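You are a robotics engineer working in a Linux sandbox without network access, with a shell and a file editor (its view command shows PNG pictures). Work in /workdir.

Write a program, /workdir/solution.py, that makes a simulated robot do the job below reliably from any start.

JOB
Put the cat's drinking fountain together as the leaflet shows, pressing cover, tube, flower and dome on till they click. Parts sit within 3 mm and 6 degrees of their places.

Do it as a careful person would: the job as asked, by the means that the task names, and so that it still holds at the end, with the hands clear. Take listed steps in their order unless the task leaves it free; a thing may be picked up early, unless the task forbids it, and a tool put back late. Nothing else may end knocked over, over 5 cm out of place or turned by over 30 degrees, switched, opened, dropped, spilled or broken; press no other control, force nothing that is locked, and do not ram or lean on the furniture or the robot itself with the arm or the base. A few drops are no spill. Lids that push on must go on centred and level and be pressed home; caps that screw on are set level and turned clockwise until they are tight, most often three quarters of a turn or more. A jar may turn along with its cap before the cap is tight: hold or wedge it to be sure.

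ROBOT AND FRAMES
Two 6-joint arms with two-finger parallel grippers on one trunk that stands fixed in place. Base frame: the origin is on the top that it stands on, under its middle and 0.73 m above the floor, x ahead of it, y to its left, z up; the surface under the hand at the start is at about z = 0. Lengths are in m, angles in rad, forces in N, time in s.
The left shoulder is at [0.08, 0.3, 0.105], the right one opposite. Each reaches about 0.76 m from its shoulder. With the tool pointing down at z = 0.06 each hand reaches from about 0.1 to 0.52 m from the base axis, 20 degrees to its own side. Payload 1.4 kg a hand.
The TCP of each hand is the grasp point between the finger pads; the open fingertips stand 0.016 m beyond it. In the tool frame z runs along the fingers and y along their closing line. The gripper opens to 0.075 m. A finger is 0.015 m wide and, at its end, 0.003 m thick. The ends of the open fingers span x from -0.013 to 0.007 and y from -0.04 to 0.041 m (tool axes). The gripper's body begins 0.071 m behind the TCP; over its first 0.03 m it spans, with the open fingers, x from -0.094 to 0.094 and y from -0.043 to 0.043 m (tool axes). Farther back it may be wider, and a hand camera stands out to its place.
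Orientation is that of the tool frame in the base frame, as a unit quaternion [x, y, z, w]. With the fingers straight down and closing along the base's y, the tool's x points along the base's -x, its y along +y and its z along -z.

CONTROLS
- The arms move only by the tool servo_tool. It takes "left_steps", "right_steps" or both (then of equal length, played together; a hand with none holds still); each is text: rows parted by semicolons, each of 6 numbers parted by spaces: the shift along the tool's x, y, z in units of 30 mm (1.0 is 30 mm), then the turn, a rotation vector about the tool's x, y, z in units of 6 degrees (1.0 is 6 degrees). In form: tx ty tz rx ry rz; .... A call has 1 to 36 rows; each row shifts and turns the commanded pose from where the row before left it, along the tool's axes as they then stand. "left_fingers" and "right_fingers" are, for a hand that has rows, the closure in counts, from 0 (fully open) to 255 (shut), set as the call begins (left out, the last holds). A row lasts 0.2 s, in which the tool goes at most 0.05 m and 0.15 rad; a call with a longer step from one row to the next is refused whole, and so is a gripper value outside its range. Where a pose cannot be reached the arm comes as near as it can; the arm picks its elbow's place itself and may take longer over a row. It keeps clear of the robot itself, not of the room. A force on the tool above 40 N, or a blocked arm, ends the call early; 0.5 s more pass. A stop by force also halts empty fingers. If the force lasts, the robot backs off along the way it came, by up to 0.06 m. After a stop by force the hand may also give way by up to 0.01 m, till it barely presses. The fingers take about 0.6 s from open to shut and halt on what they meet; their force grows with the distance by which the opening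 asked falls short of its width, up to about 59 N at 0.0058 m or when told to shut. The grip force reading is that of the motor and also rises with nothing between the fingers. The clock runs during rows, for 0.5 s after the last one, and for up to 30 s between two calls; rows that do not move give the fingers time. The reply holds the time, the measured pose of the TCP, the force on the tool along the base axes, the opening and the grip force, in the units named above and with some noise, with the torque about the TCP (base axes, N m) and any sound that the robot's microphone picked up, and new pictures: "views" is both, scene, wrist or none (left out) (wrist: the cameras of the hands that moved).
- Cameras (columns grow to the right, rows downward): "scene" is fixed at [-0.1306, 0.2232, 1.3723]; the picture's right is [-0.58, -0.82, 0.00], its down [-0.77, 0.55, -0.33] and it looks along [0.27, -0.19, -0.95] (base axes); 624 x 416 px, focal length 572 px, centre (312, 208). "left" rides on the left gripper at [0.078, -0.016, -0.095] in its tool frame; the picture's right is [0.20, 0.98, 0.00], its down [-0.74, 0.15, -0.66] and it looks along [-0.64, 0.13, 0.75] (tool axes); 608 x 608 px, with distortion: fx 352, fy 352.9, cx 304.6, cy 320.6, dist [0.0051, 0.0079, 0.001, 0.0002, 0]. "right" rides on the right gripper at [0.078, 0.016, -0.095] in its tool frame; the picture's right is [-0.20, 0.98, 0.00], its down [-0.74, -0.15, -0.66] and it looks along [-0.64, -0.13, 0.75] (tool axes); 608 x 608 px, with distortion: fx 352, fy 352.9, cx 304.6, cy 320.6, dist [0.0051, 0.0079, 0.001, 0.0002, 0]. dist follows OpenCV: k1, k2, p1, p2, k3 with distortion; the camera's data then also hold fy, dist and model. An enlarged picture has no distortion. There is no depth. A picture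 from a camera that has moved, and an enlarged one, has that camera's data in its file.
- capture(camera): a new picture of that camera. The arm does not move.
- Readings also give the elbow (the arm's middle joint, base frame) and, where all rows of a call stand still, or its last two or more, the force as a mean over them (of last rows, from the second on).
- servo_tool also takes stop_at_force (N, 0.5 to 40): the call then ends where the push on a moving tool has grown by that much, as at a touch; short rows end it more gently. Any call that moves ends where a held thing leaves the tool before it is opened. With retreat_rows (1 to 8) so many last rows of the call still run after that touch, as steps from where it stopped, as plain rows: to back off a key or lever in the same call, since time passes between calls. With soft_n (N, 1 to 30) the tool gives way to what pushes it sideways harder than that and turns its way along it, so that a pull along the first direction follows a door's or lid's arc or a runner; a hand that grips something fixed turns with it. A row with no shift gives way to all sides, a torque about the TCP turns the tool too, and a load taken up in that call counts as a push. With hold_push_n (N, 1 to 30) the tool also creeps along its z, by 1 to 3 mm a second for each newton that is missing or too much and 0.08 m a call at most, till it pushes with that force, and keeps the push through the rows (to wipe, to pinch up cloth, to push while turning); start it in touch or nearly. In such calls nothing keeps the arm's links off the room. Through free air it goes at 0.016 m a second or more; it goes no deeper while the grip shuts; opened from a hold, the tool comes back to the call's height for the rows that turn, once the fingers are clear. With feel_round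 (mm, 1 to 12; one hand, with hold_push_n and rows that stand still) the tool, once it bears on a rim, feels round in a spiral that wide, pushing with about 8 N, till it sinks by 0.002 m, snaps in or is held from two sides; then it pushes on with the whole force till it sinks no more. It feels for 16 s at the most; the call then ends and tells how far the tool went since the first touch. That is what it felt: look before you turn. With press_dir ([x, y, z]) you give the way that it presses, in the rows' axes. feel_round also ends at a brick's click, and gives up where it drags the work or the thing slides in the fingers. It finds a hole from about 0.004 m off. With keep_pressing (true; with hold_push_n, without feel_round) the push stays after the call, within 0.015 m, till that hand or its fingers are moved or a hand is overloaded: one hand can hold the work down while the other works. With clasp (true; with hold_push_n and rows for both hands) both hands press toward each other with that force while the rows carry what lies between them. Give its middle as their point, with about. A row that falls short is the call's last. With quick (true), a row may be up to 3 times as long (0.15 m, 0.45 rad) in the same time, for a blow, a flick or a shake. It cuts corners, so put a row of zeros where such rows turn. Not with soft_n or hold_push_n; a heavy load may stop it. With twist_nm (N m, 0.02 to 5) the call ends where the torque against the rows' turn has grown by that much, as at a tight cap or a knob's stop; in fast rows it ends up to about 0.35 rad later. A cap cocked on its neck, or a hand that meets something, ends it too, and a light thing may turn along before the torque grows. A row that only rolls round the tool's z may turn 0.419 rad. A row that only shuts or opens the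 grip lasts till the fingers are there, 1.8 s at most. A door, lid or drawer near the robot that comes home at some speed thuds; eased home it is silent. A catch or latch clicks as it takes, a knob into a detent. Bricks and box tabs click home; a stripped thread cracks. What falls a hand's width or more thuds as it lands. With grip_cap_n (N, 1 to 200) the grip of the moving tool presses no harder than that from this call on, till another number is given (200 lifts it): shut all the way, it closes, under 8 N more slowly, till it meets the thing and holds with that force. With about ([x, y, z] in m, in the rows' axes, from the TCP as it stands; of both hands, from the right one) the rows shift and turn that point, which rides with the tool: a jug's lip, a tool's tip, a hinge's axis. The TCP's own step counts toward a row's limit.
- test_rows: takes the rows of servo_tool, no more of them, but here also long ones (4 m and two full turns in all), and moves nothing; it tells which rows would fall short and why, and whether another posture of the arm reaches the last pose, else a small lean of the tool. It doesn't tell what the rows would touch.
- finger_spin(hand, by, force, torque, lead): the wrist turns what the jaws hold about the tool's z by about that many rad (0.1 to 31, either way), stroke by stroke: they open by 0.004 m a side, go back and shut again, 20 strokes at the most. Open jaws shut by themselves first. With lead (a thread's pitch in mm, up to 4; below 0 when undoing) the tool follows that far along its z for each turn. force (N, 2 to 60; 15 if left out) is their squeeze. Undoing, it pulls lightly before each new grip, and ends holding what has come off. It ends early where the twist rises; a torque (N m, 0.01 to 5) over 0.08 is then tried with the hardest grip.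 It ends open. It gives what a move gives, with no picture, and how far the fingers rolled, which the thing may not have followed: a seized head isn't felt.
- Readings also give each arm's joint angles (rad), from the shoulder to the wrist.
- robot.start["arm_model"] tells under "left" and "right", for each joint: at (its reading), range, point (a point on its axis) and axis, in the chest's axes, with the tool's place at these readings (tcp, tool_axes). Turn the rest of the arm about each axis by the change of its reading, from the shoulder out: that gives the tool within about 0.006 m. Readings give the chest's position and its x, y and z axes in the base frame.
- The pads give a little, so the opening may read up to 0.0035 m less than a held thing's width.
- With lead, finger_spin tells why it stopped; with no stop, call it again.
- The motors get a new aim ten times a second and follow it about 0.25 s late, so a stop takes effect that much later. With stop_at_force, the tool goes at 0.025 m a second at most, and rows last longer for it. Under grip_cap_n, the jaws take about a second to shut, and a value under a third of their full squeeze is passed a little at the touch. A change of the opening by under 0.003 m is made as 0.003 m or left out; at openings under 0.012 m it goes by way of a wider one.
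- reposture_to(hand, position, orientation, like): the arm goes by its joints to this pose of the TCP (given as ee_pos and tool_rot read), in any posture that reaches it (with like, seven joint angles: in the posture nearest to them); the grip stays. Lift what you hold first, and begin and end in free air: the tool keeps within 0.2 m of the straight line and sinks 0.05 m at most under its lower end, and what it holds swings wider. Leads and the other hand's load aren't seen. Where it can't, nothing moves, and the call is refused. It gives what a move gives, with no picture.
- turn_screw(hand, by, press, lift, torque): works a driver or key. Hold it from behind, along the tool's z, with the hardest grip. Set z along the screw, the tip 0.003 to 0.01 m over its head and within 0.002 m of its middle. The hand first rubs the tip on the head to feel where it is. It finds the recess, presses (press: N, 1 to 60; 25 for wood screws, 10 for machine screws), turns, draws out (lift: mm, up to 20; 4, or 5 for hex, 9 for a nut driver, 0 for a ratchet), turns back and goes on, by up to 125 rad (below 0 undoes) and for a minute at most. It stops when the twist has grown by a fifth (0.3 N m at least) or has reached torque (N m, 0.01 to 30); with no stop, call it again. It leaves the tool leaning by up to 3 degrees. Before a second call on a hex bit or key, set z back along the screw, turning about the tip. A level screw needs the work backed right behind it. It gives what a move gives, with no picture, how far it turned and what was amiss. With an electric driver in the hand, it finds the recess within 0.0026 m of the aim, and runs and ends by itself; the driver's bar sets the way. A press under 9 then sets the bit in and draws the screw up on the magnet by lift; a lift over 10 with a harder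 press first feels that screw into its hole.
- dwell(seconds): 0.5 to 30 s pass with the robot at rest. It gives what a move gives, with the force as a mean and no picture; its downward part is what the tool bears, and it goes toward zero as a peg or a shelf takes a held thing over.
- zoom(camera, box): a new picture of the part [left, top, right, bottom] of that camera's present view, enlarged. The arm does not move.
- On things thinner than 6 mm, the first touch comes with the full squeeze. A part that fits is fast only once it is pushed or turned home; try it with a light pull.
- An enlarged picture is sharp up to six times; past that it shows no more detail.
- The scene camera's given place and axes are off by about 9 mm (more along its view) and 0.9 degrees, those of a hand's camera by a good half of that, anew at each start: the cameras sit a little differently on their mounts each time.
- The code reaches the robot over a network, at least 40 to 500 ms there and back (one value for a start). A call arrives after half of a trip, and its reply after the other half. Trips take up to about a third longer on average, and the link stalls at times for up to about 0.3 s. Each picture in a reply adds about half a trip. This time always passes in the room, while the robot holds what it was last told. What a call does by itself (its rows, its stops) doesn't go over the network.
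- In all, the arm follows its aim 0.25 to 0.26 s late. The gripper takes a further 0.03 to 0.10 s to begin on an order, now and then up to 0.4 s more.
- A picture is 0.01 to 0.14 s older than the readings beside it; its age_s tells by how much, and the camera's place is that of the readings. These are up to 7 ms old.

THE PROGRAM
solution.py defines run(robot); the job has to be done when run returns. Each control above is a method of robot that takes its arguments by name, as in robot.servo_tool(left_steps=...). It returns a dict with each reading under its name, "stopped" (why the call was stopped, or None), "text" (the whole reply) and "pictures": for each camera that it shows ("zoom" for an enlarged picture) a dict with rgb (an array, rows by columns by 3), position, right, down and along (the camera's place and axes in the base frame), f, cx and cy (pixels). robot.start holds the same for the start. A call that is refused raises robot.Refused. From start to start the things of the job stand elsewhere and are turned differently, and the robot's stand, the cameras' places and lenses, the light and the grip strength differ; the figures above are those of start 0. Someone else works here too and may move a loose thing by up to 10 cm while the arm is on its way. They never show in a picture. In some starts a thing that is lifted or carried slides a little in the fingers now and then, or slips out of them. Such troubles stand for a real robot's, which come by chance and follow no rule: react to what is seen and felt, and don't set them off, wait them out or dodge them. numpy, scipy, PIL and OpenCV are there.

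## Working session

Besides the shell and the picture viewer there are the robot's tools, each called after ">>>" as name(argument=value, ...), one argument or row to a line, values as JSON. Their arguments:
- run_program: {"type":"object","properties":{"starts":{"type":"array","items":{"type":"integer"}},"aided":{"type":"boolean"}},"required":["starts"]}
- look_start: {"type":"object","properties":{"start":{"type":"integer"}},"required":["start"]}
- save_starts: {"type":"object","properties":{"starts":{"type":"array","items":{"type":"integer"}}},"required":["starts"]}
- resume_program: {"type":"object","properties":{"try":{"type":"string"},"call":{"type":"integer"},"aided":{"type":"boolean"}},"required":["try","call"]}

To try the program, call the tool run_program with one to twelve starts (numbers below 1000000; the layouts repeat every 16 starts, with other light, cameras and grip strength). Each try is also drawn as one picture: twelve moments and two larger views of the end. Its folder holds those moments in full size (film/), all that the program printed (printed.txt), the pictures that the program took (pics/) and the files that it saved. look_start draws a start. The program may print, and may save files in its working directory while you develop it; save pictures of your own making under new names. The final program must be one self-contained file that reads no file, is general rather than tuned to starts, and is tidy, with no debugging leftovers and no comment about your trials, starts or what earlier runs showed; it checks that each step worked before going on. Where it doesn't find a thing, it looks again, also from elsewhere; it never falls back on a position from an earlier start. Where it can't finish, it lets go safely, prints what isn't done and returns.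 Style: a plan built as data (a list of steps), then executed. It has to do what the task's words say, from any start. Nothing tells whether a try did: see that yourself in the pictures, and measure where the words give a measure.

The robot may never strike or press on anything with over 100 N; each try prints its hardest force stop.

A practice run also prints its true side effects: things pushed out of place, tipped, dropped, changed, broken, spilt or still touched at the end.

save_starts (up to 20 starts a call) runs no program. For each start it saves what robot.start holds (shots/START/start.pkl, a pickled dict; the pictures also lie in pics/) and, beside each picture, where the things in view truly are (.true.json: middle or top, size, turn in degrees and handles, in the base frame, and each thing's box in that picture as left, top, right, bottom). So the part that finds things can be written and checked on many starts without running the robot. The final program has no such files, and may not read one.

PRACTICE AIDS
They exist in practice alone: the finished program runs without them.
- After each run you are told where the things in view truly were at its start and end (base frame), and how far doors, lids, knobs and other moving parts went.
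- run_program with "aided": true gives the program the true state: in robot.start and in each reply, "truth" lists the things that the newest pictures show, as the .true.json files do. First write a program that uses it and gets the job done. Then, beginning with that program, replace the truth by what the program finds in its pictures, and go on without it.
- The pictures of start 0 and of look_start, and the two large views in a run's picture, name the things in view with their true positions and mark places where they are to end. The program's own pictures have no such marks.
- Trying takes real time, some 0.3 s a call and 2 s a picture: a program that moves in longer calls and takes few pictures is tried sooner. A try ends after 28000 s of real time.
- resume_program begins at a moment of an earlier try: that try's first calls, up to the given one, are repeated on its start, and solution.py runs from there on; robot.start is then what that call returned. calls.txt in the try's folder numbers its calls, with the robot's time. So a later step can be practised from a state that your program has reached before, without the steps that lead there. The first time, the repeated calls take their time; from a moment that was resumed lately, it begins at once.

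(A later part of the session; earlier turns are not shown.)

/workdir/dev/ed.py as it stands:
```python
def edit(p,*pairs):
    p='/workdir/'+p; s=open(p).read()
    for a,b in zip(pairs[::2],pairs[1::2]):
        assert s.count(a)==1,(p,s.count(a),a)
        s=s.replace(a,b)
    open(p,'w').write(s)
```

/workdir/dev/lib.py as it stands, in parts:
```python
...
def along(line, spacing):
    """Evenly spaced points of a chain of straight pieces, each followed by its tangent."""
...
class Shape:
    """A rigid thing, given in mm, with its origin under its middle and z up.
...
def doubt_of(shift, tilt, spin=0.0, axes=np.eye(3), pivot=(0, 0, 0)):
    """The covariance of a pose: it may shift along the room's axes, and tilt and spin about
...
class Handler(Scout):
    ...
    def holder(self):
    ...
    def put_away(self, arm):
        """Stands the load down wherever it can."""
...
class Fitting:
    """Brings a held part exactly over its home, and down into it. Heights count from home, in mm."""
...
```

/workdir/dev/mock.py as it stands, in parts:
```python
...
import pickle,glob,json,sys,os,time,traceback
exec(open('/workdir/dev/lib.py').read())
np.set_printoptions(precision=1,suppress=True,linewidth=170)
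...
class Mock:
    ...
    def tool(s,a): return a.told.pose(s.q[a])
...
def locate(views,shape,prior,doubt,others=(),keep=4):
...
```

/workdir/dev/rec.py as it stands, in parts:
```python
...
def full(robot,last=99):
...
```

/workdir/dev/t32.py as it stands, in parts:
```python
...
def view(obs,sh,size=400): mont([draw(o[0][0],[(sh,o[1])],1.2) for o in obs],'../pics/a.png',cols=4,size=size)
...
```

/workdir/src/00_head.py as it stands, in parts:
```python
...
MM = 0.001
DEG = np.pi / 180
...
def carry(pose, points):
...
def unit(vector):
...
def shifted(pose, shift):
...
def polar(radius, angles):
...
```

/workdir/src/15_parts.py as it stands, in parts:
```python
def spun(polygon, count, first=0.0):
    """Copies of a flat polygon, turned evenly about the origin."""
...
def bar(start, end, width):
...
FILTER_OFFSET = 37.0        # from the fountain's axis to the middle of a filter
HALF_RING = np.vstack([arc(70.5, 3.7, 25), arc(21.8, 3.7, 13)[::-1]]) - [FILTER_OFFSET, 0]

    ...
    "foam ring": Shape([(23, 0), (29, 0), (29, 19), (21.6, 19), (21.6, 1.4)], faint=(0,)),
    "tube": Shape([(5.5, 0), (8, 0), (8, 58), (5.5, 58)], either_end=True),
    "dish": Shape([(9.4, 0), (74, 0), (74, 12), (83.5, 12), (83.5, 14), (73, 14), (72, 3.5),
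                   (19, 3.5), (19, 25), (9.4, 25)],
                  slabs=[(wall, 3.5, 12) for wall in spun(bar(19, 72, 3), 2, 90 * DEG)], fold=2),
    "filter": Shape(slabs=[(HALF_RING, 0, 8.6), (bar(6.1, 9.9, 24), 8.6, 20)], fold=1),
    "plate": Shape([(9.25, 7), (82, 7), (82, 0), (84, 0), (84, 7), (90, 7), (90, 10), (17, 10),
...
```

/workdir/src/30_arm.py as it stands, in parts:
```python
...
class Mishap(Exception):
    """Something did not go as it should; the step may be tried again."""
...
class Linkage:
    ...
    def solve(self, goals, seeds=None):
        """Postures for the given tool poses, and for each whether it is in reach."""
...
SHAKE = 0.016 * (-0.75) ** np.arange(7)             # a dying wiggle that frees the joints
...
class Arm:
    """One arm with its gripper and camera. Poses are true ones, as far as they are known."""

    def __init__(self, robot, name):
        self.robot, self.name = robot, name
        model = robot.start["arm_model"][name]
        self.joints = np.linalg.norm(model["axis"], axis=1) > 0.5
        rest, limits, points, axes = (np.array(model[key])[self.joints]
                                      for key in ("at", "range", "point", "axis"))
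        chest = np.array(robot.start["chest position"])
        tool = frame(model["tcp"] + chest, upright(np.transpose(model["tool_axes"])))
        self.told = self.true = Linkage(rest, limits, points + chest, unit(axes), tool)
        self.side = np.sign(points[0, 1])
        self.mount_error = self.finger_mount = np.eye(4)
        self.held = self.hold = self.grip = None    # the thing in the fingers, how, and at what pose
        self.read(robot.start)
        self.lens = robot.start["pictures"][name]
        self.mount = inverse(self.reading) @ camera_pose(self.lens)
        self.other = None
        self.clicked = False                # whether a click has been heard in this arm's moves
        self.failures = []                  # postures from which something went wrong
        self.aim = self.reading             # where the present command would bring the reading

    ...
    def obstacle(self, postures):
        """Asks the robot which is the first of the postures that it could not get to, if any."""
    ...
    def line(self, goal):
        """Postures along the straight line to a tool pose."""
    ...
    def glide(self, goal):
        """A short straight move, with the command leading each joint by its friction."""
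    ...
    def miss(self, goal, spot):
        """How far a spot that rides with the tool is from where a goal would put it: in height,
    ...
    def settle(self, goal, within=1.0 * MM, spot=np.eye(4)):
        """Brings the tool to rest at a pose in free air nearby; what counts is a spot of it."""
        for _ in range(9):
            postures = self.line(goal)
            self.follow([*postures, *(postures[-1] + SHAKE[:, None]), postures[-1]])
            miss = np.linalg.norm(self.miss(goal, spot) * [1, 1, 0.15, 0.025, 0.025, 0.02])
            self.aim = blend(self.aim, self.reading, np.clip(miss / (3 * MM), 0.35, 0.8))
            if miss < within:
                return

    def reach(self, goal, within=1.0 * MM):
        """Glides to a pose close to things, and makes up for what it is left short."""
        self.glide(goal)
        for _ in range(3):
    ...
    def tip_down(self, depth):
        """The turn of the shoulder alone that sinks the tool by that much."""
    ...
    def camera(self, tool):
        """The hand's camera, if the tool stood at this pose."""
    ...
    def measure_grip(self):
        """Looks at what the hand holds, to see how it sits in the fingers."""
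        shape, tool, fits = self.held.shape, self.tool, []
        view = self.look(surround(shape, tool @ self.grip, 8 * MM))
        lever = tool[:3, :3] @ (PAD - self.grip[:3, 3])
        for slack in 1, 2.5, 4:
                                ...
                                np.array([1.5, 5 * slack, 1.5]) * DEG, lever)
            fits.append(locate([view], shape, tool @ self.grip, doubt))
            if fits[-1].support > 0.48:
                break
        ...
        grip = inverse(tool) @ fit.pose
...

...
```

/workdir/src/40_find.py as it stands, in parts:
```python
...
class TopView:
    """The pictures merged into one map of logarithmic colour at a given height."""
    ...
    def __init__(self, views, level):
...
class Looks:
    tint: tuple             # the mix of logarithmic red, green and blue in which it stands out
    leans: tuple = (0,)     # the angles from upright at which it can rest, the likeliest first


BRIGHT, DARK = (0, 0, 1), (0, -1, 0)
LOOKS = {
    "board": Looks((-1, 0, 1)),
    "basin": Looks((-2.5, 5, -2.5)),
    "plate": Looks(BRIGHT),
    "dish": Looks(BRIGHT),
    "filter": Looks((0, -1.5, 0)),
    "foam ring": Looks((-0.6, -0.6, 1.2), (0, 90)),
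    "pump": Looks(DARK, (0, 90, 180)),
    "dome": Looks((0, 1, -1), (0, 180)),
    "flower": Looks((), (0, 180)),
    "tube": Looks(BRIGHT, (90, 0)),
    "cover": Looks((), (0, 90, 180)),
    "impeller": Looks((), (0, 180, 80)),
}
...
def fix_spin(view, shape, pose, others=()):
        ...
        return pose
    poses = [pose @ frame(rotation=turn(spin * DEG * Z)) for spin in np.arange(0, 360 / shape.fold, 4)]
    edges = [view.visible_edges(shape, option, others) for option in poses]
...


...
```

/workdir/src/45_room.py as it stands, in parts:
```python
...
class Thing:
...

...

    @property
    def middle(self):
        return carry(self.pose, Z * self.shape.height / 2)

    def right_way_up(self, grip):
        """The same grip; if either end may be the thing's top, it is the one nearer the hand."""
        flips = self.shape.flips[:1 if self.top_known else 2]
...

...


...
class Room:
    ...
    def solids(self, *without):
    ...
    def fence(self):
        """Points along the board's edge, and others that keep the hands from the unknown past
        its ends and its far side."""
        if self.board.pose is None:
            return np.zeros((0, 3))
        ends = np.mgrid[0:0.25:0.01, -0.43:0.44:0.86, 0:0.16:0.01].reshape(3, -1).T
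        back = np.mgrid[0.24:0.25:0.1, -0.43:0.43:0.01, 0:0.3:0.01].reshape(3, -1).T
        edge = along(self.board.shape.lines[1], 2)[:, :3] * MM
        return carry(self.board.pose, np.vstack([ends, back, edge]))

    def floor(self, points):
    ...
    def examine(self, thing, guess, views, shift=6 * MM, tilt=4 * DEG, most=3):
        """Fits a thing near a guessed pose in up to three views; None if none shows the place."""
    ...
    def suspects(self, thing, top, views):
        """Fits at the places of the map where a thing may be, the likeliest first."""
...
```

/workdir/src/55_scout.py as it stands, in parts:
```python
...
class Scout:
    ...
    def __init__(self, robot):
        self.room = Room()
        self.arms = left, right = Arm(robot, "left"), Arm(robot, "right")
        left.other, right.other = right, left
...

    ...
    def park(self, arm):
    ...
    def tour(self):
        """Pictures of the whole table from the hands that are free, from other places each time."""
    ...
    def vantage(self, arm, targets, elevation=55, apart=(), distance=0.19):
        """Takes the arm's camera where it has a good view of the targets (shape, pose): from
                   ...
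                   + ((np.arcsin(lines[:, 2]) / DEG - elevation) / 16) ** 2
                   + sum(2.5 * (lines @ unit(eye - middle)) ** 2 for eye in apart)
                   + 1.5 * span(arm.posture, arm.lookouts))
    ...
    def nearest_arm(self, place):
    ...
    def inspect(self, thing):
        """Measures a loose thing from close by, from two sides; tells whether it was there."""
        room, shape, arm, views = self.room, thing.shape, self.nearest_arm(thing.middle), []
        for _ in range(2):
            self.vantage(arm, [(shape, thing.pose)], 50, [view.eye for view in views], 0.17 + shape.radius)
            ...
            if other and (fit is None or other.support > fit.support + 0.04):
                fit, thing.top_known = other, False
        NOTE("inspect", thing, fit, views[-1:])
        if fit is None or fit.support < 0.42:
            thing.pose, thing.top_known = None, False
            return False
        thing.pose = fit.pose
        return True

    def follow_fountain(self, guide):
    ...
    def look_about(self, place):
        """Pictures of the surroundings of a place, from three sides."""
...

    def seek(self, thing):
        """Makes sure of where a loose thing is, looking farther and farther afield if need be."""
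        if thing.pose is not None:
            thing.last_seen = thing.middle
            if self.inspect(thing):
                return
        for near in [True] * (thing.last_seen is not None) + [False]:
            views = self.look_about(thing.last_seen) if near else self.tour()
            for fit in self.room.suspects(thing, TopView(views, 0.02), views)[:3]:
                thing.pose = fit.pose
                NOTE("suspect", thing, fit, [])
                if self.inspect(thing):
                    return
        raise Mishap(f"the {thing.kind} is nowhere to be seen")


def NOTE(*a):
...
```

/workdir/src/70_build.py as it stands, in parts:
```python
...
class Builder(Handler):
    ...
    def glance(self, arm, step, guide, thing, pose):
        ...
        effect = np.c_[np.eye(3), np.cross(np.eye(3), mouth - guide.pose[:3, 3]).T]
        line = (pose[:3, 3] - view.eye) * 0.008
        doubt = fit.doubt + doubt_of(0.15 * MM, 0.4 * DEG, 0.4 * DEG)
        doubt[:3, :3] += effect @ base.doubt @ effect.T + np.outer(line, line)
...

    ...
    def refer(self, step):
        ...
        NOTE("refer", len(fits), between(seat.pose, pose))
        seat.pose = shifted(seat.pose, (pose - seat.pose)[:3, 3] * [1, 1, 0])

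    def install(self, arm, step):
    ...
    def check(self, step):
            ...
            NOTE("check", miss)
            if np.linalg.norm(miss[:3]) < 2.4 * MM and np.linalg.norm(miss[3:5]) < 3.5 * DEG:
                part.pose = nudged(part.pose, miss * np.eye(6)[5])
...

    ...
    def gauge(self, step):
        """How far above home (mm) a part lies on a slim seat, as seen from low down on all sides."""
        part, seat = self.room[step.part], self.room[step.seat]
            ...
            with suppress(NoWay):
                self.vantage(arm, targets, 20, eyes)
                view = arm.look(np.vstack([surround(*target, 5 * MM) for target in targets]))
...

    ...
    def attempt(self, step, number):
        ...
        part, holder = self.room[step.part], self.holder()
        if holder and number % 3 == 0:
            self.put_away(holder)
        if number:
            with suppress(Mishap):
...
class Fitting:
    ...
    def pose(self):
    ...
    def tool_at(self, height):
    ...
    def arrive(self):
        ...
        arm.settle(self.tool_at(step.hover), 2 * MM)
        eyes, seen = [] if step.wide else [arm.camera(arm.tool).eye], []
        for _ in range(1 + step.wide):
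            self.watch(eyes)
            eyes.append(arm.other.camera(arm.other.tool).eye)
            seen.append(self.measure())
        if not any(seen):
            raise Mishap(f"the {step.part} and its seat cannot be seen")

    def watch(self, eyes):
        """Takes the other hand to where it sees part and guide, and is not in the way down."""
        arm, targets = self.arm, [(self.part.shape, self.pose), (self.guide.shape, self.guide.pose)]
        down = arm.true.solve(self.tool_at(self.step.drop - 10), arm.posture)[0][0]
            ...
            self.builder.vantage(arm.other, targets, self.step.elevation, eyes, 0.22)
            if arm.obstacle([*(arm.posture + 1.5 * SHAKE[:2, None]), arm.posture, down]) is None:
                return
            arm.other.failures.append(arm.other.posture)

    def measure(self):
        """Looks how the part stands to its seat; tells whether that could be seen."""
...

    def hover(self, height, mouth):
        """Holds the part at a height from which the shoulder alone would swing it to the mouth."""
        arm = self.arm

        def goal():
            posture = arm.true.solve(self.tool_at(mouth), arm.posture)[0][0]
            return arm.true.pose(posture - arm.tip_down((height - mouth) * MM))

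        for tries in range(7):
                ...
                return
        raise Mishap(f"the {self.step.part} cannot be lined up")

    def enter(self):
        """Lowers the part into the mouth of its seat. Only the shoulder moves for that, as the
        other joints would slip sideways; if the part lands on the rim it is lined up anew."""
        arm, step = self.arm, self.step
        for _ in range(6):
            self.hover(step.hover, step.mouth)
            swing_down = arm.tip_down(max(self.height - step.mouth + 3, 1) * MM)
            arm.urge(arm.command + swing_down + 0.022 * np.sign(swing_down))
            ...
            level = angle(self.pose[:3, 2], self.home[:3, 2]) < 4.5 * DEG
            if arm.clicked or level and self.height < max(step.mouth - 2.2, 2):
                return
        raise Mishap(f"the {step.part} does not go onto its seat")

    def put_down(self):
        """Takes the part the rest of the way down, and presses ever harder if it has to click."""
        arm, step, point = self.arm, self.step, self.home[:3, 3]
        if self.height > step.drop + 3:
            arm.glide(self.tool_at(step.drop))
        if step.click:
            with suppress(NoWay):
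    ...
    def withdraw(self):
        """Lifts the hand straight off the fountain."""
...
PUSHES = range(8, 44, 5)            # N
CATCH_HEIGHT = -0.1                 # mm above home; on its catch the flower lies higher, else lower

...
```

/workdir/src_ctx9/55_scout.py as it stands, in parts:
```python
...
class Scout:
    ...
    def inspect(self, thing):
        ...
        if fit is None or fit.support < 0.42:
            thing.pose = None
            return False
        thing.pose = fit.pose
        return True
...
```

View /workdir/pics/a.png

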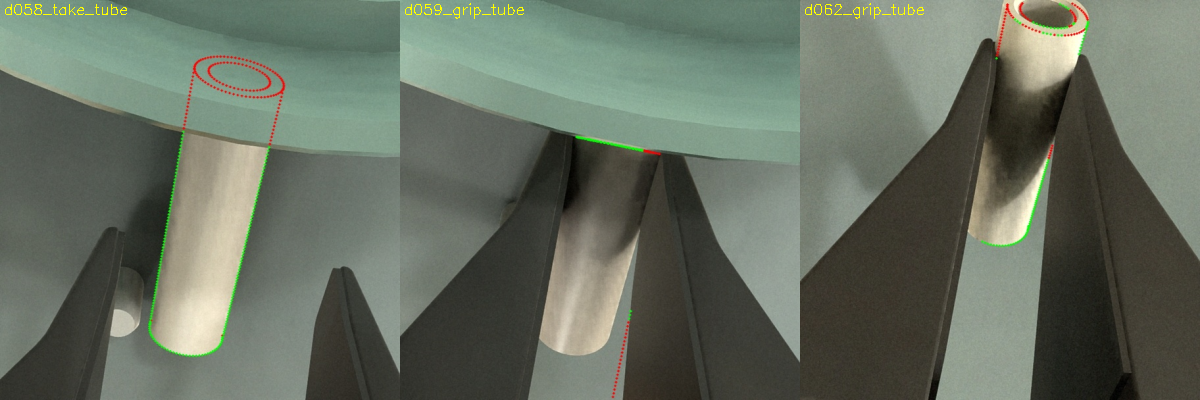

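```bash
cd /workdir && rm -rf src_ctx10 && cp -r src src_ctx10 && cat > /tmp/e1.py <<'E'
import sys; sys.path.insert(0,'/workdir/dev')
from ed import edit
# shapes
edit('src/15_parts.py','''Shape([(5.5, 0), (8, 0), (8, 58), (5.5, 58)]''','''Shape([(5.5, 0), (8.1, 0), (8.1, 58), (5.5, 58)]''',
'''HALF_RING = np''','''SLOTS = [slot for k, slot in enumerate(spun(bar(30, 64.5, 2.5), 18, -60 * DEG)) if k % 9 < 7]
HALF_RING = np''',
'''                  slabs=[(wall, 3.5, 12) for wall in spun(bar(19, 72, 3), 2, 90 * DEG)], fold=2),''',
'''                  slabs=[(wall, 3.5, 12) for wall in spun(bar(19, 72, 3), 2, 90 * DEG)],
                  marks=[np.c_[slot, np.full(4, 3.5)] for slot in SLOTS], fold=2),''')
edit('src/40_find.py','np.arange(0, 360 / shape.fold, 4)]','np.arange(0, 360 / shape.fold, 2)]',
'''    leans: tuple = (0,)     # the angles from upright at which it can rest, the likeliest first
''','''    leans: tuple = (0,)     # the angles from upright at which it can rest, the likeliest first
    support: float = 0.45   # the share of its edges that close pictures are sure to show
''',
'''"plate": Looks(BRIGHT),''','''"plate": Looks(BRIGHT, support=0.62),''',
'''(0, 90)),
    "pump": Looks(DARK, (0, 90, 180)),
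    "dome": Looks((0, 1, -1), (0, 180)),
    "flower": Looks((), (0, 180)),
    "tube": Looks(BRIGHT, (90, 0)),
    "cover": Looks((), (0, 90, 180)),
    "impeller": Looks((), (0, 180, 80)),''','''(0, 90), 0.7),
    "pump": Looks(DARK, (0, 90, 180), 0.48),
    "dome": Looks((0, 1, -1), (0, 180), 0.58),
    "flower": Looks((), (0, 180), 0.55),
    "tube": Looks(BRIGHT, (90, 0), 0.66),
    "cover": Looks((), (0, 90, 180), 0.6),
    "impeller": Looks((), (0, 180, 80), 0.55),''')
# arm
edit('src/30_arm.py','''    def __init__(self, robot, name):
        self.robot, self.name = robot, name''','''    def __init__(self, robot, name, room):
        self.robot, self.name, self.room = robot, name, room''',
'''fits.append(locate([view], shape, tool @ self.grip, doubt))''','''fits.append(locate([view], shape, tool @ self.grip, doubt, self.room.solids()))''',
'''        for _ in range(9):
            postures = self.line(goal)''','''        for draws in range(9):
            postures = self.line(goal)''',
'''            if miss < within:
                return

    def reach''','''            if miss < within:
                return
            if draws > 1 and miss > 5 * MM and np.linalg.norm(self.force) > 12:
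                raise Mishap(f"something is in the way of the {self.name} hand")

    def reach''')
edit('src/55_scout.py','Arm(robot, "left"), Arm(robot, "right")','Arm(robot, "left", self.room), Arm(robot, "right", self.room)',
'''sum(2.5 * (lines @ unit(eye - middle)) ** 2 for eye in apart)''','''sum(4 * (lines @ unit(eye - middle)) ** 2 for eye in apart)''',
'''        """Measures a loose thing from close by, from two sides; tells whether it was there."""
        room, shape, arm, views = self.room, thing.shape, self.nearest_arm(thing.middle), []
''','''        """Measures a thing from close by, from two sides; tells how well the pictures bear it out."""
        room, shape, arm, views = self.room, thing.shape, self.nearest_arm(thing.middle), []
        if not arm.other.held and np.linalg.norm(arm.other.tool[:3, 3] - thing.middle) < 0.13:
            with suppress(NoWay):
                self.park(arm.other)
''',
'''        if fit is None or fit.support < 0.42:
            thing.pose, thing.top_known = None, False
            return False
        thing.pose = fit.pose
        return True
''','''        if fit is None or fit.support < 0.42 or fit.count < 35:
            thing.pose, thing.top_known = None, False
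            return 0
        thing.pose = fit.pose
        return fit.support
''',
'''    def seek(self, thing):
        """Makes sure of where a loose thing is, looking farther and farther afield if need be."""
        if thing.pose is not None:
            thing.last_seen = thing.middle
            if self.inspect(thing):
                return
        for near in [True] * (thing.last_seen is not None) + [False]:
            views = self.look_about(thing.last_seen) if near else self.tour()
            for fit in self.room.suspects(thing, TopView(views, 0.02), views)[:3]:
                thing.pose = fit.pose
                NOTE("suspect", thing, fit, [])
                if self.inspect(thing):
                    return
        raise Mishap(f"the {thing.kind} is nowhere to be seen")
''','''    def leads(self, thing):
        """Poses at which a thing may be: where it was, near there, and anywhere on the table."""
        former = thing.pose
        if former is not None:
            thing.last_seen = thing.middle
            yield former
        for near in [True] * (thing.last_seen is not None) + [False]:
            thing.top_known = False
            views = self.look_about(thing.last_seen) if near else self.tour()
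            fits = self.room.suspects(thing, TopView(views, 0.02), views)[:3]
            again = former is not None and self.room.examine(thing, former, views)
            if again and again.support > 0.5:
                fits.insert(0, again)
            for fit in fits:
                NOTE("suspect", thing, fit, [])
                yield fit.pose

    def seek(self, thing):
        """Makes sure of where a loose thing is, looking farther and farther afield if need be."""
        best, sure = (0, None), LOOKS[thing.kind].support
        for thing.pose in self.leads(thing):
            with suppress(NoWay):
                best = max(best, (self.inspect(thing), thing.pose), key=lambda option: option[0])
            if best[0] > sure:
                break
        thing.pose = best[1]
        if thing.pose is None:
            raise Mishap(f"the {thing.kind} is nowhere to be seen")
''')
edit('src/45_room.py','''        """Points along the board's edge, and others that keep the hands from the unknown past
        its ends and its far side."""
        if self.board.pose is None:
            return np.zeros((0, 3))
        ends = np.mgrid[0:0.25:0.01, -0.43:0.44:0.86, 0:0.16:0.01].reshape(3, -1).T
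        back = np.mgrid[0.24:0.25:0.1, -0.43:0.43:0.01, 0:0.3:0.01].reshape(3, -1).T
        edge = along(self.board.shape.lines[1], 2)[:, :3] * MM
        return carry(self.board.pose, np.vstack([ends, back, edge]))
''','''        """Points along the board's edge, and others that keep the hands from the furniture past
        its ends and its far side."""
        if self.board.pose is None:
            return np.zeros((0, 3))
        left = np.mgrid[0:0.25:0.01, 0.43:1, 0:0.16:0.01].reshape(3, -1).T
        right = np.mgrid[-0.2:0.25:0.01, -0.395:-0.5:-0.02, 0.035:0.14:0.01].reshape(3, -1).T
        right[:, 1] += 0.38 * np.minimum(right[:, 0] - 0.05, 0)
        back = np.mgrid[0.24:1, -0.43:0.43:0.01, 0:0.3:0.01].reshape(3, -1).T
        edge = along(self.board.shape.lines[1], 2)[:, :3] * MM
        return carry(self.board.pose, np.vstack([left, right, back, edge]))
''')
edit('src/70_build.py','''        line = (pose[:3, 3] - view.eye) * 0.008
''','''        line = (pose[:3, 3] - view.eye) * (0.004 + 0.25 * MM / min(thing.shape.radius, guide.shape.radius))
''',
'''        seat.pose = shifted(seat.pose, (pose - seat.pose)[:3, 3] * [1, 1, 0])
''','''        top = Z * seat.shape.height
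        seat.pose = shifted(seat.pose, (carry(pose, top) - carry(seat.pose, top)) * [1, 1, 0])
''',
'''            if np.linalg.norm(miss[:3]) < 2.4 * MM and np.linalg.norm(miss[3:5]) < 3.5 * DEG:''',
'''            if np.linalg.norm(miss[:3] * [1, 1, 0.8]) < 3 * MM and np.linalg.norm(miss[3:5]) < 4.5 * DEG:''',
'''self.vantage(arm, targets, 20, eyes)''','''self.vantage(arm, targets, 30, eyes)''',
'''as seen from low down on all sides''','''as seen from all sides''',
'''        if holder and number % 3 == 0:
            self.put_away(holder)
''','''        if holder:
            holder.measure_grip()
            if number % 3 == 0:
                self.put_away(holder)
''',
'''        eyes, seen = [] if step.wide else [arm.camera(arm.tool).eye], []
        for _ in range(1 + step.wide):
            self.watch(eyes)
            eyes.append(arm.other.camera(arm.other.tool).eye)
            seen.append(self.measure())
        if not any(seen):
            raise Mishap(f"the {step.part} and its seat cannot be seen")

    def watch(self, eyes):
        """Takes the other hand to where it sees part and guide, and is not in the way down."""
''','''        seen = self.watch([arm.other.told.points[0] if step.wide else arm.eye])
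        if step.wide or not seen:
            seen |= self.watch([arm.other.eye])
        if not seen:
            raise Mishap(f"the {step.part} and its seat cannot be seen")

    def watch(self, eyes):
        """Measures with the other hand's camera, from where that hand is not in the way down."""
''',
'''            if arm.obstacle([*(arm.posture + 1.5 * SHAKE[:2, None]), arm.posture, down]) is None:
                return
            arm.other.failures.append(arm.other.posture)
''','''            if arm.obstacle([*(arm.posture + 1.5 * SHAKE[:2, None]), arm.posture, down]) is None:
                break
            arm.other.failures.append(arm.other.posture)
        return self.measure()
''',
'''    def hover(self, height, mouth):
        """Holds the part at a height from which the shoulder alone would swing it to the mouth."""
        arm = self.arm

        def goal():
            posture = arm.true.solve(self.tool_at(mouth), arm.posture)[0][0]
            return arm.true.pose(posture - arm.tip_down((height - mouth) * MM))
''','''    def hover(self, aside):
        """Holds the part where the shoulder alone would swing it to the mouth, or a little aside."""
        arm, step = self.arm, self.step

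        def goal():
            posture = arm.true.solve(shifted(self.tool_at(step.mouth), aside), arm.posture)[0][0]
            return arm.true.pose(posture - arm.tip_down((step.hover - step.mouth) * MM))
''',
'''raise Mishap(f"the {self.step.part} cannot be lined up")''','''raise Mishap(f"the {step.part} cannot be lined up")''',
'''        """Lowers the part into the mouth of its seat. Only the shoulder moves for that, as the
        other joints would slip sideways; if the part lands on the rim it is lined up anew."""
        arm, step = self.arm, self.step
        for _ in range(6):
            self.hover(step.hover, step.mouth)
''','''        """Lowers the part into the mouth of its seat, and on down. Only the shoulder moves at the
        mouth, as the other joints would slip sideways. If the part lands on the rim it is lined
        up anew, as seen from another side."""
        arm, step = self.arm, self.step
        for tries, aside in enumerate(FEELERS):
            self.hover(aside)
''',
'''            if arm.clicked or level and self.height < max(step.mouth - 2.2, 2):
                return
        raise Mishap(f"the {step.part} does not go onto its seat")
''','''            if arm.clicked or level and self.height < max(step.mouth - 2.2, 2) and self.sink():
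                return
            self.withdraw()
            if tries % 3 == 1:
                self.doubt = self.doubt + doubt_of(1.5 * MM, 0.5 * DEG)
                with suppress(NoWay):
                    self.watch([arm.other.eye])
        raise Mishap(f"the {step.part} does not go onto its seat")

    def sink(self):
        """Lowers the part by stages to where it is let go or pressed; tells whether it followed."""
        stages = self.step.drop + np.array([max(self.height - self.step.drop - 12, 0), 0])
        for height in stages:
            if self.height > height + 3:
                self.arm.glide(self.tool_at(height))
                NOTE("sunk", height, self.height)
            if self.height > height + 7:
                return False
        return True
''',
'''        """Takes the part the rest of the way down, and presses ever harder if it has to click."""
        arm, step, point = self.arm, self.step, self.home[:3, 3]
        if self.height > step.drop + 3:
            arm.glide(self.tool_at(step.drop))
''','''        """Sets the part firmly on its seat, and presses ever harder if it has to click."""
        arm, step, point = self.arm, self.step, self.home[:3, 3]
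''',
'''CATCH_HEIGHT = -0.1 ''','''FEELERS = [np.zeros(3)] * 3 + [np.r_[polar(1.3 * MM, k * 144 * DEG), 0] for k in range(5)]
CATCH_HEIGHT = 0.25 ''')
edit('src/30_arm.py','''    @property
    def blocks(self):''','''    @property
    def eye(self):
        return (self.tool @ self.mount_error @ self.mount)[:3, 3]

    @property
    def blocks(self):''')
E
python /tmp/e1.py && ./build.sh dev/rec.py dev/x7.py && cat dev/mock.py | head -150; grep -n "def polar" -A4 src/00_head.py
```

```text
"""kinematic stand-in for the robot: python mock.py LAYOUTS.. (env FIRST, LAST, V, SEED)"""
import pickle,glob,json,sys,os,time,traceback
exec(open('/workdir/dev/lib.py').read())
np.set_printoptions(precision=1,suppress=True,linewidth=170)
NAMES={'fountain basin':'basin','cordless pump':'pump','impeller':'impeller','impeller cover':'cover','foam ring':'foam ring','riser tube':'tube','filter dish':'dish','carbon filter':'filter','drinking plate':'plate','flower spout':'flower','flower dome':'dome'}
class Dummy: pass
src=open('/workdir/dev/syn.py').read().split('\n',1)[1]; exec(src)
V=int(os.environ.get('V',0)); cv2.setNumThreads(1)
def NOTE(tag,*a):
    if V: print('   #%d t%.0f'%(M.n,M.t),tag,*[(x/[MM,MM,MM,DEG,DEG,DEG] if x.shape==(6,) else x/MM) if isinstance(x,np.ndarray) else x.kind if isinstance(x,Thing) else '' if isinstance(x,(Fit,list)) else x for x in a])
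class Mock:
    class Refused(Exception): pass
    def __init__(s,w,seed):
        s.w=w; s.start=w.arms[0].robot.start; s.n=0; s.t=0; s.rng=np.random.default_rng(seed); s.worst=(1,'')
        s.true={t:t.pose.copy() for t in w.room.things.values()}; s.q={a:a.posture.copy() for a in w.arms}; s.cmd={a:a.reading.copy() for a in w.arms}
        s.gap={a:.075 for a in w.arms}; s.has={a:None for a in w.arms}; s.done=set(); s.step=None; s.flip=False
        for a in w.arms: a.robot=s
    def tool(s,a): return a.told.pose(s.q[a])
    def walk(s,a,text,cmd,q):
        for k,row in enumerate(text.split(';')):
            v=np.array(row.split(),float); cmd=cmd@frame(v[:3]*.03,turn(v[3:]*6*DEG))
            n,ok=a.told.solve(cmd,q); n=n[0]
            ok=np.all((n>a.told.limits[:,0])&(n<a.told.limits[:,1])) and np.linalg.norm(between(a.told.pose(n),cmd))<2e-3
            if not ok: cmd=a.told.pose(q)
            else: q=n
            yield k,cmd,q,ok
    def test_rows(s,**kw):
        s.n+=1
        for a in s.w.arms:
            if a.name+'_steps' in kw:
                assert kw[a.name+'_steps'].count(';')<36
                for k,cmd,q,ok in s.walk(a,kw[a.name+'_steps'],s.cmd[a],s.q[a]):
                    if not ok: return dict(text='would fall short: row %d'%(k+1))
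        return dict(text='every row is in reach')
    def servo_tool(s,**kw):
        s.n+=1; r=dict(stopped=None,text='',heard=None)
        for a in s.w.arms:
            if a.name+'_steps' not in kw: continue
            assert kw[a.name+'_steps'].count(';')<36
            if a.name+'_fingers' in kw:
                g=.075*(1-kw[a.name+'_fingers']/255)
                if g>s.gap[a]+.002 and s.has[a]:
                    t=s.has[a][0]; s.has[a]=None
                    if not s.has[a.other]: s.drop(t)
                elif not s.has[a] and g<s.gap[a]:
                    t,gr=s.want; P=s.true[t]
                    if min(np.linalg.norm((s.tool(a)@gr.grip-P@f)[:3,3]) for f in t.shape.flips)<.008 and s.gap[a]>gr.hold.width*MM:
                        s.has[a]=(t,inverse(s.tool(a))@P); g=max(g,gr.hold.width*MM-(.003 if g else .0005))
                if not s.has[a] or g>0: s.gap[a]=g
            for k,cmd,q,ok in s.walk(a,kw[a.name+'_steps'],s.cmd[a],s.q[a]):
                s.t+=.2; s.cmd[a],s.q[a]=cmd,q
                if not ok: r['text']='out of reach'
                if s.has[a] and not s.has[a.other]:
                    t,G=s.has[a]; P=s.tool(a)@G; low=min((P@f for f in t.shape.flips),key=lambda p:p[2,3]); fl=s.rest(t,low)
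                    if fl is not None and low[2,3]<fl:
                        if False and t not in s.done and s.near(t,low) and not(t.kind=='flower' and os.environ.get('H1') and s.true[s.w.room['tube']][2,2]<0): r['heard']='snap'; s.done.add(t)
                        H=frame(s.hp if s.near(t,low) else [*low[:2,3],fl],swing(low[:3,2],Z)@low[:3,:3]) if fl-low[2,3]>.003 and s.near(t,low) else shifted(low,Z*(fl-low[2,3]))
                        s.q[a]=a.told.solve(H@inverse(low)@s.tool(a),q)[0][0]
                    s.true[t]=s.tool(a)@G
                    if s.rng.random()<float(os.environ.get('SLIP',0)) and t not in s.done:
                        s.has[a]=None; s.gap[a]=0 if a.hold.squeeze else s.gap[a]; s.drop(t); r['stopped']='the held thing left the tool'; s.cmd[a]=s.tool(a); print('   SLIP',t.kind,s.true[t][:3,3]/MM); break
                s.clash(a)
        s.t+=.8
        for a in s.w.arms:
            T=s.tool(a); qq=np.zeros(7); qq[a.joints]=s.q[a]
            r.update({a.name+'_ee_pos':T[:3,3],a.name+'_tool_rot':Rotation.from_matrix(T[:3,:3]).as_quat(),a.name+'_joint angles':qq,a.name+'_finger_gap':s.gap[a],a.name+'_contact_force':np.zeros(3)})
        return r
    def clash(s,a):
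        T=s.tool(a); mine=s.has[a] and s.has[a][0]
        for t,P in s.true.items():
            if t is mine or np.linalg.norm(P[:3,3]-T[:3,3])>.25: continue
            d=distances(hand_blocks(round(s.gap[a]/MM)),carry(inverse(T)@P,t.shape.skin[::5]),.005).min()
            if d<s.worst[0]: s.worst=(round(d,4),t.kind,s.n)
    def near(s,t,P):
        if t is not s.w.room[s.step.part]: return False
        for h in s.homes:
            if np.linalg.norm((h-P)[:2,3])<.012: s.hp=h[:3,3]; return True
    def rest(s,t,P): return s.hp[2] if s.near(t,P) else None
    def drop(s,t):
        P=s.true[t]; f=min(t.shape.flips,key=lambda f:(P@f)[2,3]); low=P@f
        if s.near(t,low) and low[2,3]-s.hp[2]<.02: s.true[t]=frame(s.hp+Z*(0 if s.step.stays or t.kind!='flower' else .0005 if s.true[s.w.room['tube']][2,2]>0 else -.0007),swing(low[:3,2],Z)@low[:3,:3])@f; return
        lean=min(LOOKS[t.kind].leans,key=lambda l:abs(l*DEG-angle(P[:3,2],Z))); d=unit(P[:3,2]*[1,1,0]+1e-6*X)
        P=frame(P[:3,3],swing(P[:3,2],d*np.sin(lean*DEG)+Z*np.cos(lean*DEG))@P[:3,:3]); pts=carry(P,t.shape.skin)
        s.true[t]=shifted(P,Z*np.max(s.w.room.floor(pts)-pts[:,2]))
def look(self,points=None):
    M.n+=1; M.pics+=1; M.t+=.5; c=self.camera(self.tool); c.arm=self; return c
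def locate(views,shape,prior,doubt,others=(),keep=4):
    c=[P@f for t,P in M.true.items() if t.shape is shape for f in shape.flips]
    P=min(c,key=lambda P:np.linalg.norm((P-prior)[:3,2:]*[.02,1]))
    if shape.fold!=1: P=frame(P[:3,3],swing(prior[:3,2],P[:3,2])@prior[:3,:3])
    n=len(views[0].visible_edges(shape,P,others)[0]); st=between(prior,P)
    if n<12 or np.linalg.norm(st[:3])>4*np.sqrt(np.trace(doubt[:3,:3])) : return Fit(prior,.1,n,doubt)
    return Fit(nudged(P,M.rng.standard_normal(6)*[1e-4,1e-4,1e-4,.001,.001,.001]),.7,n,doubt_of(.3*MM,.3*DEG,.3*DEG))
def examine(self,thing,guess,views,shift=6*MM,tilt=0,most=3): return locate(views,thing.shape,guess,doubt_of(shift,.1))
def suspects(self,thing,top,views): thing.pose=None; return [Fit(M.true[thing],.7,100,None)]
_take=Handler.take
def take(self,thing,grasp): M.want=(thing,grasp); return _take(self,thing,grasp)
def bear(self,tool,point,force):
    self.urge(self.true.solve(tool,self.posture)[0][0]); t=self.held
    if force>17 and t not in M.done and not(t.kind=='flower' and os.environ.get('H1') and M.true[M.w.room['tube']][2,2]<0): self.clicked=True; M.done.add(t)
_install=Builder.install
def install(self,arm,step): M.step=step; M.homes=self.homes(step); return _install(self,arm,step)
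Builder.install=install
def SHOT(tag,v,items,others,*a):
    if tag=='gauge' and V: print('   gauge',v.arm.name,a[:7])
Handler.take=take; Arm.bear=bear
Arm.look=look; Room.examine=examine; Room.suspects=suspects; TopView.__init__=lambda *a:None
for s_ in map(int,sys.argv[1:]):
    w=synth(s_); M=Mock(w,int(os.environ.get('SEED',0))); M.pics=0; t0=time.process_time(); out=[]
    try:
        for a in w.arms: w.park(a)
        for i,step in enumerate(PLAN[:int(os.environ.get('LAST',99))]):
            M.step=step; th=w.room[step.part]; t1=M.t; M.homes=w.homes(step)
            if i<int(os.environ.get('FIRST',0)):
                th.pose=M.true[th]=w.homes(step)[0]; th.fitted=True; M.done.add(th); continue
            if step.trial and os.environ.get('FLIP'): M.true[th]=M.true[th]@th.shape.flips[1]
            ok=w.build(step); out.append('%s %.0f'%(step.part[:4],M.t-t1)+('' if ok else ' FAIL')); M.done.add(th)
            if not ok: break
        w.finish()
    except Exception: traceback.print_exc()
    print(s_,*out,'| t%.0f n%d pics%d cpu%.0f'%(M.t,M.n,M.pics,time.process_time()-t0),M.worst,flush=True)
87:def polar(radius, angles):
88-    return np.stack([radius * np.cos(angles), radius * np.sin(angles)], -1)
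89-
```

```bash
cd /workdir && cat > /tmp/e2.py <<'E'
import sys; sys.path.insert(0,'/workdir/dev')
from ed import edit
edit('src/55_scout.py','''                fit, thing.top_known = other, False
''','''                fit = other
''','''            thing.pose, thing.top_known = None, False
            return 0
''','''            thing.pose = None
            return 0
''','''            thing.top_known = False
            views = self.look_about''','''            views = self.look_about''',
'''        best, sure = (0, None), LOOKS[thing.kind].support
        for thing.pose in self.leads(thing):
            with suppress(NoWay):
                best = max(best, (self.inspect(thing), thing.pose), key=lambda option: option[0])
            if best[0] > sure:
                break
        thing.pose = best[1]
        if thing.pose is None:
            raise Mishap(f"the {thing.kind} is nowhere to be seen")
''','''        former, known, best = thing.pose, thing.top_known, (0, None)
        thing.top_known = False
        for lead in self.leads(thing):
            thing.pose = lead
            with suppress(NoWay):
                best = max(best, (self.inspect(thing), thing.pose), key=lambda option: option[0])
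            if best[0] > LOOKS[thing.kind].support:
                break
        thing.pose = best[1]
        if thing.pose is None:
            raise Mishap(f"the {thing.kind} is nowhere to be seen")
        for flip in thing.shape.flips * known:
            if np.linalg.norm((thing.pose @ flip - former)[:3, 3]) < 6 * MM:
                thing.pose, thing.top_known = thing.pose @ flip, True
''')
edit('dev/mock.py','''Builder.install=install
''','''Builder.install=install
_watch=Fitting.watch
def watch(self,eyes):
    r=_watch(self,eyes); d=self.arm.other.eye-self.home[:3,3]
    if self.step.wide: M.az=getattr(M,'az',[])+[(self.step.part[0],int(np.arctan2(d[1],d[0])/DEG),int(np.arcsin(unit(d)[2])/DEG),int(np.linalg.norm(d)/MM))]
    return r
Fitting.watch=watch
''','''M.worst,flush=True)''','''M.worst,getattr(M,'az',''),flush=True)''')
E
python /tmp/e2.py && ./build.sh dev/rec.py dev/x7.py && cd dev && (H1=1 python mock.py 0 1 2 3 4 5 6 7 > /tmp/m1.txt 2>&1 & H1=1 FLIP=1 python mock.py 8 9 10 11 12 13 14 15 > /tmp/m2.txt 2>&1; wait); cat /tmp/m1.txt /tmp/m2.txt | cut -c1-330
```

```text
Still running in the background as job /tmp/bash_jobs.1000/2dbe929d7c66 (pid 5243).
```

```bash
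cat /tmp/bash_jobs.1000/2dbe929d7c66/stdout; cat /workdir/dev/t65.py | head -40
```

```text
0 pump 56 impe 56 cove 74 foam 223 tube 303 dish 65 firs 59 seco 109 plat 64 flow 72 dome 62 | t1154 n710 pics205 cpu93 (np.float64(-0.0022), 'tube', 404) [('d', -92, 24, 334), ('d', -155, 21, 296), ('p', 77, 31, 315), ('p', 152, 26, 305)]
1 pump 55 impe 52 cove 130 foam 222 tube 320 dish 65 firs 60 seco 67 plat 61 flow 76 dome 73 | t1189 n729 pics209 cpu85 (np.float64(-0.0026), 'tube', 320) [('d', -92, 24, 334), ('d', -155, 21, 296), ('p', 78, 31, 314), ('p', 152, 26, 304)]
dome: the dome cannot be reached
dome: the dome cannot be reached
dome: the dome cannot be reached
dome: the dome cannot be reached
dome: the dome cannot be reached
dome: the dome cannot be reached
dome: the dome cannot be reached
2 pump 60 impe 62 cove 67 foam 198 tube 326 dish 61 firs 57 seco 75 plat 71 flow 71 dome 170 FAIL | t1227 n742 pics218 cpu101 (np.float64(-0.0023), 'tube', 424) [('d', -84, 27, 330), ('d', -169, 19, 292), ('p', 77, 31, 315), ('p', 152, 26, 305)]
missing flower
3 pump 63 impe 64 cove 74 foam 208 tube 301 dish 71 firs 53 seco 108 plat 69 flow 70 dome 65 | t1155 n724 pics208 cpu86 (np.float64(-0.0024), 'tube', 421) [('d', 175, 23, 297), ('d', -114, 30, 293), ('p', 77, 32, 315), ('p', 151, 26, 304)]
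4 pump 57 impe 63 cove 64 foam 214 tube 307 dish 67 firs 98 seco 107 plat 73 flow 68 dome 69 | t1196 n747 pics214 cpu81 (np.float64(-0.0023), 'tube', 290) [('d', 170, 30, 286), ('d', -113, 20, 311), ('p', 77, 31, 315), ('p', 152, 26, 305)]
5 pump 64 impe 57 cove 63 foam 208 tube 274 dish 70 firs 60 seco 70 plat 65 flow 71 dome 75 | t1085 n688 pics201 cpu60 (np.float64(-0.002), 'tube', 406) [('d', 175, 23, 297), ('d', -114, 30, 293), ('p', 78, 31, 315), ('p', 152, 26, 305)]
6 pump 63 impe 65 cove 67 foam 203 tube 313 dish 68 firs 60 seco 66 plat 65 flow 71 dome 69 | t1119 n705 pics204 cpu60 (np.float64(-0.0025), 'tube', 425) [('d', -92, 24, 335), ('d', -155, 21, 297), ('p', 78, 31, 315), ('p', 152, 26, 305)]
missing cover
7 pump 56 impe 83 cove 112 foam 198 tube 316 dish 65 firs 99 seco 111 plat 78 flow 74 dome 67 | t1266 n795 pics222 cpu72 (np.float64(-0.0023), 'tube', 461) [('d', -92, 24, 335), ('d', -155, 21, 297), ('p', 77, 31, 315), ('p', 152, 26, 305)]
missing foam ring
second filter: the second filter cannot be reached
second filter: the second filter cannot be reached
second filter: the second filter cannot be reached
second filter: the second filter cannot be reached
second filter: the second filter cannot be reached
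second filter: the second filter cannot be reached
second filter: the second filter cannot be reached
8 pump 56 impe 54 cove 64 foam 200 tube 272 dish 65 firs 58 seco 148 FAIL | t928 n587 pics178 cpu69 (np.float64(-0.0018), 'pump', 16) [('d', 175, 23, 296), ('d', -114, 30, 292)]
9 pump 56 impe 56 cove 73 foam 206 tube 298 dish 64 firs 65 seco 67 plat 71 flow 70 dome 77 | t1113 n694 pics201 cpu93 (np.float64(-0.002), 'tube', 412) [('d', -84, 27, 330), ('d', -169, 19, 292), ('p', 77, 31, 315), ('p', 152, 26, 304)]
missing flower
10 pump 54 impe 54 cove 75 foam 193 tube 320 dish 67 firs 60 seco 106 plat 56 flow 68 dome 76 | t1138 n714 pics208 cpu84 (np.float64(-0.0021), 'tube', 287) [('d', -92, 24, 334), ('d', -155, 21, 296), ('p', 77, 32, 314), ('p', 151, 26, 304)]
11 pump 57 impe 52 cove 66 foam 197 tube 296 dish 63 firs 58 seco 62 plat 59 flow 75 dome 78 | t1073 n689 pics201 cpu72 (np.float64(-0.0019), 'plate', 571) [('d', -78, 32, 341), ('d', -157, 12, 342), ('p', 81, 32, 335), ('p', 178, 30, 294)]
12 pump 58 impe 96 cove 76 foam 225 tube 328 dish 62 firs 63 seco 67 plat 64 flow 71 dome 69 | t1190 n726 pics207 cpu80 (np.float64(-0.0025), 'tube', 445) [('d', -84, 27, 330), ('d', -169, 19, 293), ('p', 77, 31, 315), ('p', 152, 26, 305)]
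13 pump 74 impe 62 cove 75 foam 201 tube 284 dish 62 firs 69 seco 68 plat 69 flow 74 dome 80 | t1127 n696 pics200 cpu73 (np.float64(-0.0023), 'tube', 294) [('d', -92, 24, 335), ('d', -155, 21, 297), ('p', 77, 32, 315), ('p', 151, 26, 304)]
14 pump 53 impe 52 cove 71 foam 211 tube 316 dish 62 firs 63 seco 63 plat 57 flow 73 dome 75 | t1106 n701 pics204 cpu64 (np.float64(-0.0024), 'tube', 422) [('d', -92, 24, 335), ('d', -169, 19, 292), ('p', 78, 31, 314), ('p', 152, 26, 304)]
15 pump 66 impe 53 cove 72 foam 224 tube 300 dish 66 firs 62 seco 63 plat 60 flow 75 dome 70 | t1122 n693 pics201 cpu57 (np.float64(-0.0021), 'tube', 295) [('d', -93, 24, 312), ('d', -166, 20, 288), ('p', 81, 32, 335), ('p', 178, 30, 294)]
from lg import *
ims=[]
for run,n in (('039_start127',501),('039_start112',None),('039_start125',None)):
    w,V,R=load2(run,'tube')
    if n is None:
        import re
        n=[int(re.match(r'#(\d+)',l)[1]) for l in open('/workdir/runs/'+run+'/notes.txt') if 'take dish' in l][0]
    mk,tr=V[n]; v=mk(); t=tru(tr,'dish'); S=SHAPES['dish']
    T=frame(np.array(t['centre'])-Z*S.height/2,turn(Z*DEG*t['yaw']))
    f=locate([v],S,T,doubt_of(2*MM,1*DEG,1*DEG)); print(run,t['yaw'],f.support,between(T,f.pose)/U)
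    a,r=np.meshgrid(np.arange(0,360,0.25)*DEG,np.arange(15,75,0.2)*MM)
    P=carry(f.pose,np.stack([r*np.cos(a),r*np.sin(a),0*r+3.5*MM],-1).reshape(-1,3)); u=v.project(P).reshape(*r.shape,2).astype(np.float32)
    o=cv2.remap(v.rgb,u,None,cv2.INTER_CUBIC); o=np.clip(o*(170/np.percentile(o,80)),0,255).astype(np.uint8)
    for k in range(0,360,10): cv2.line(o,(k*4,0),(k*4,8),(255,0,0),1); cv2.putText(o,str(k),(k*4,20),0,0.35,(255,0,0),1)
    for k in range(20,75,10): cv2.line(o,(0,(k-15)*5),(10,(k-15)*5),(255,0,0),1); cv2.putText(o,str(k),(12,(k-15)*5),0,0.35,(255,0,0),1)
    ims.append(o)
    g=o[(44-15)*5:(48-15)*5].mean((0,2)); from scipy.signal import find_peaks,peak_widths
    p=find_peaks(-g,prominence=45)[0]; wd=peak_widths(-g,p); print(((wd[2]+wd[3])/8).round(1).tolist(),(wd[0]/4*DEG*46).round(1).tolist())
Image.fromarray(np.vstack(ims)).save('/workdir/pics/a.png')
```

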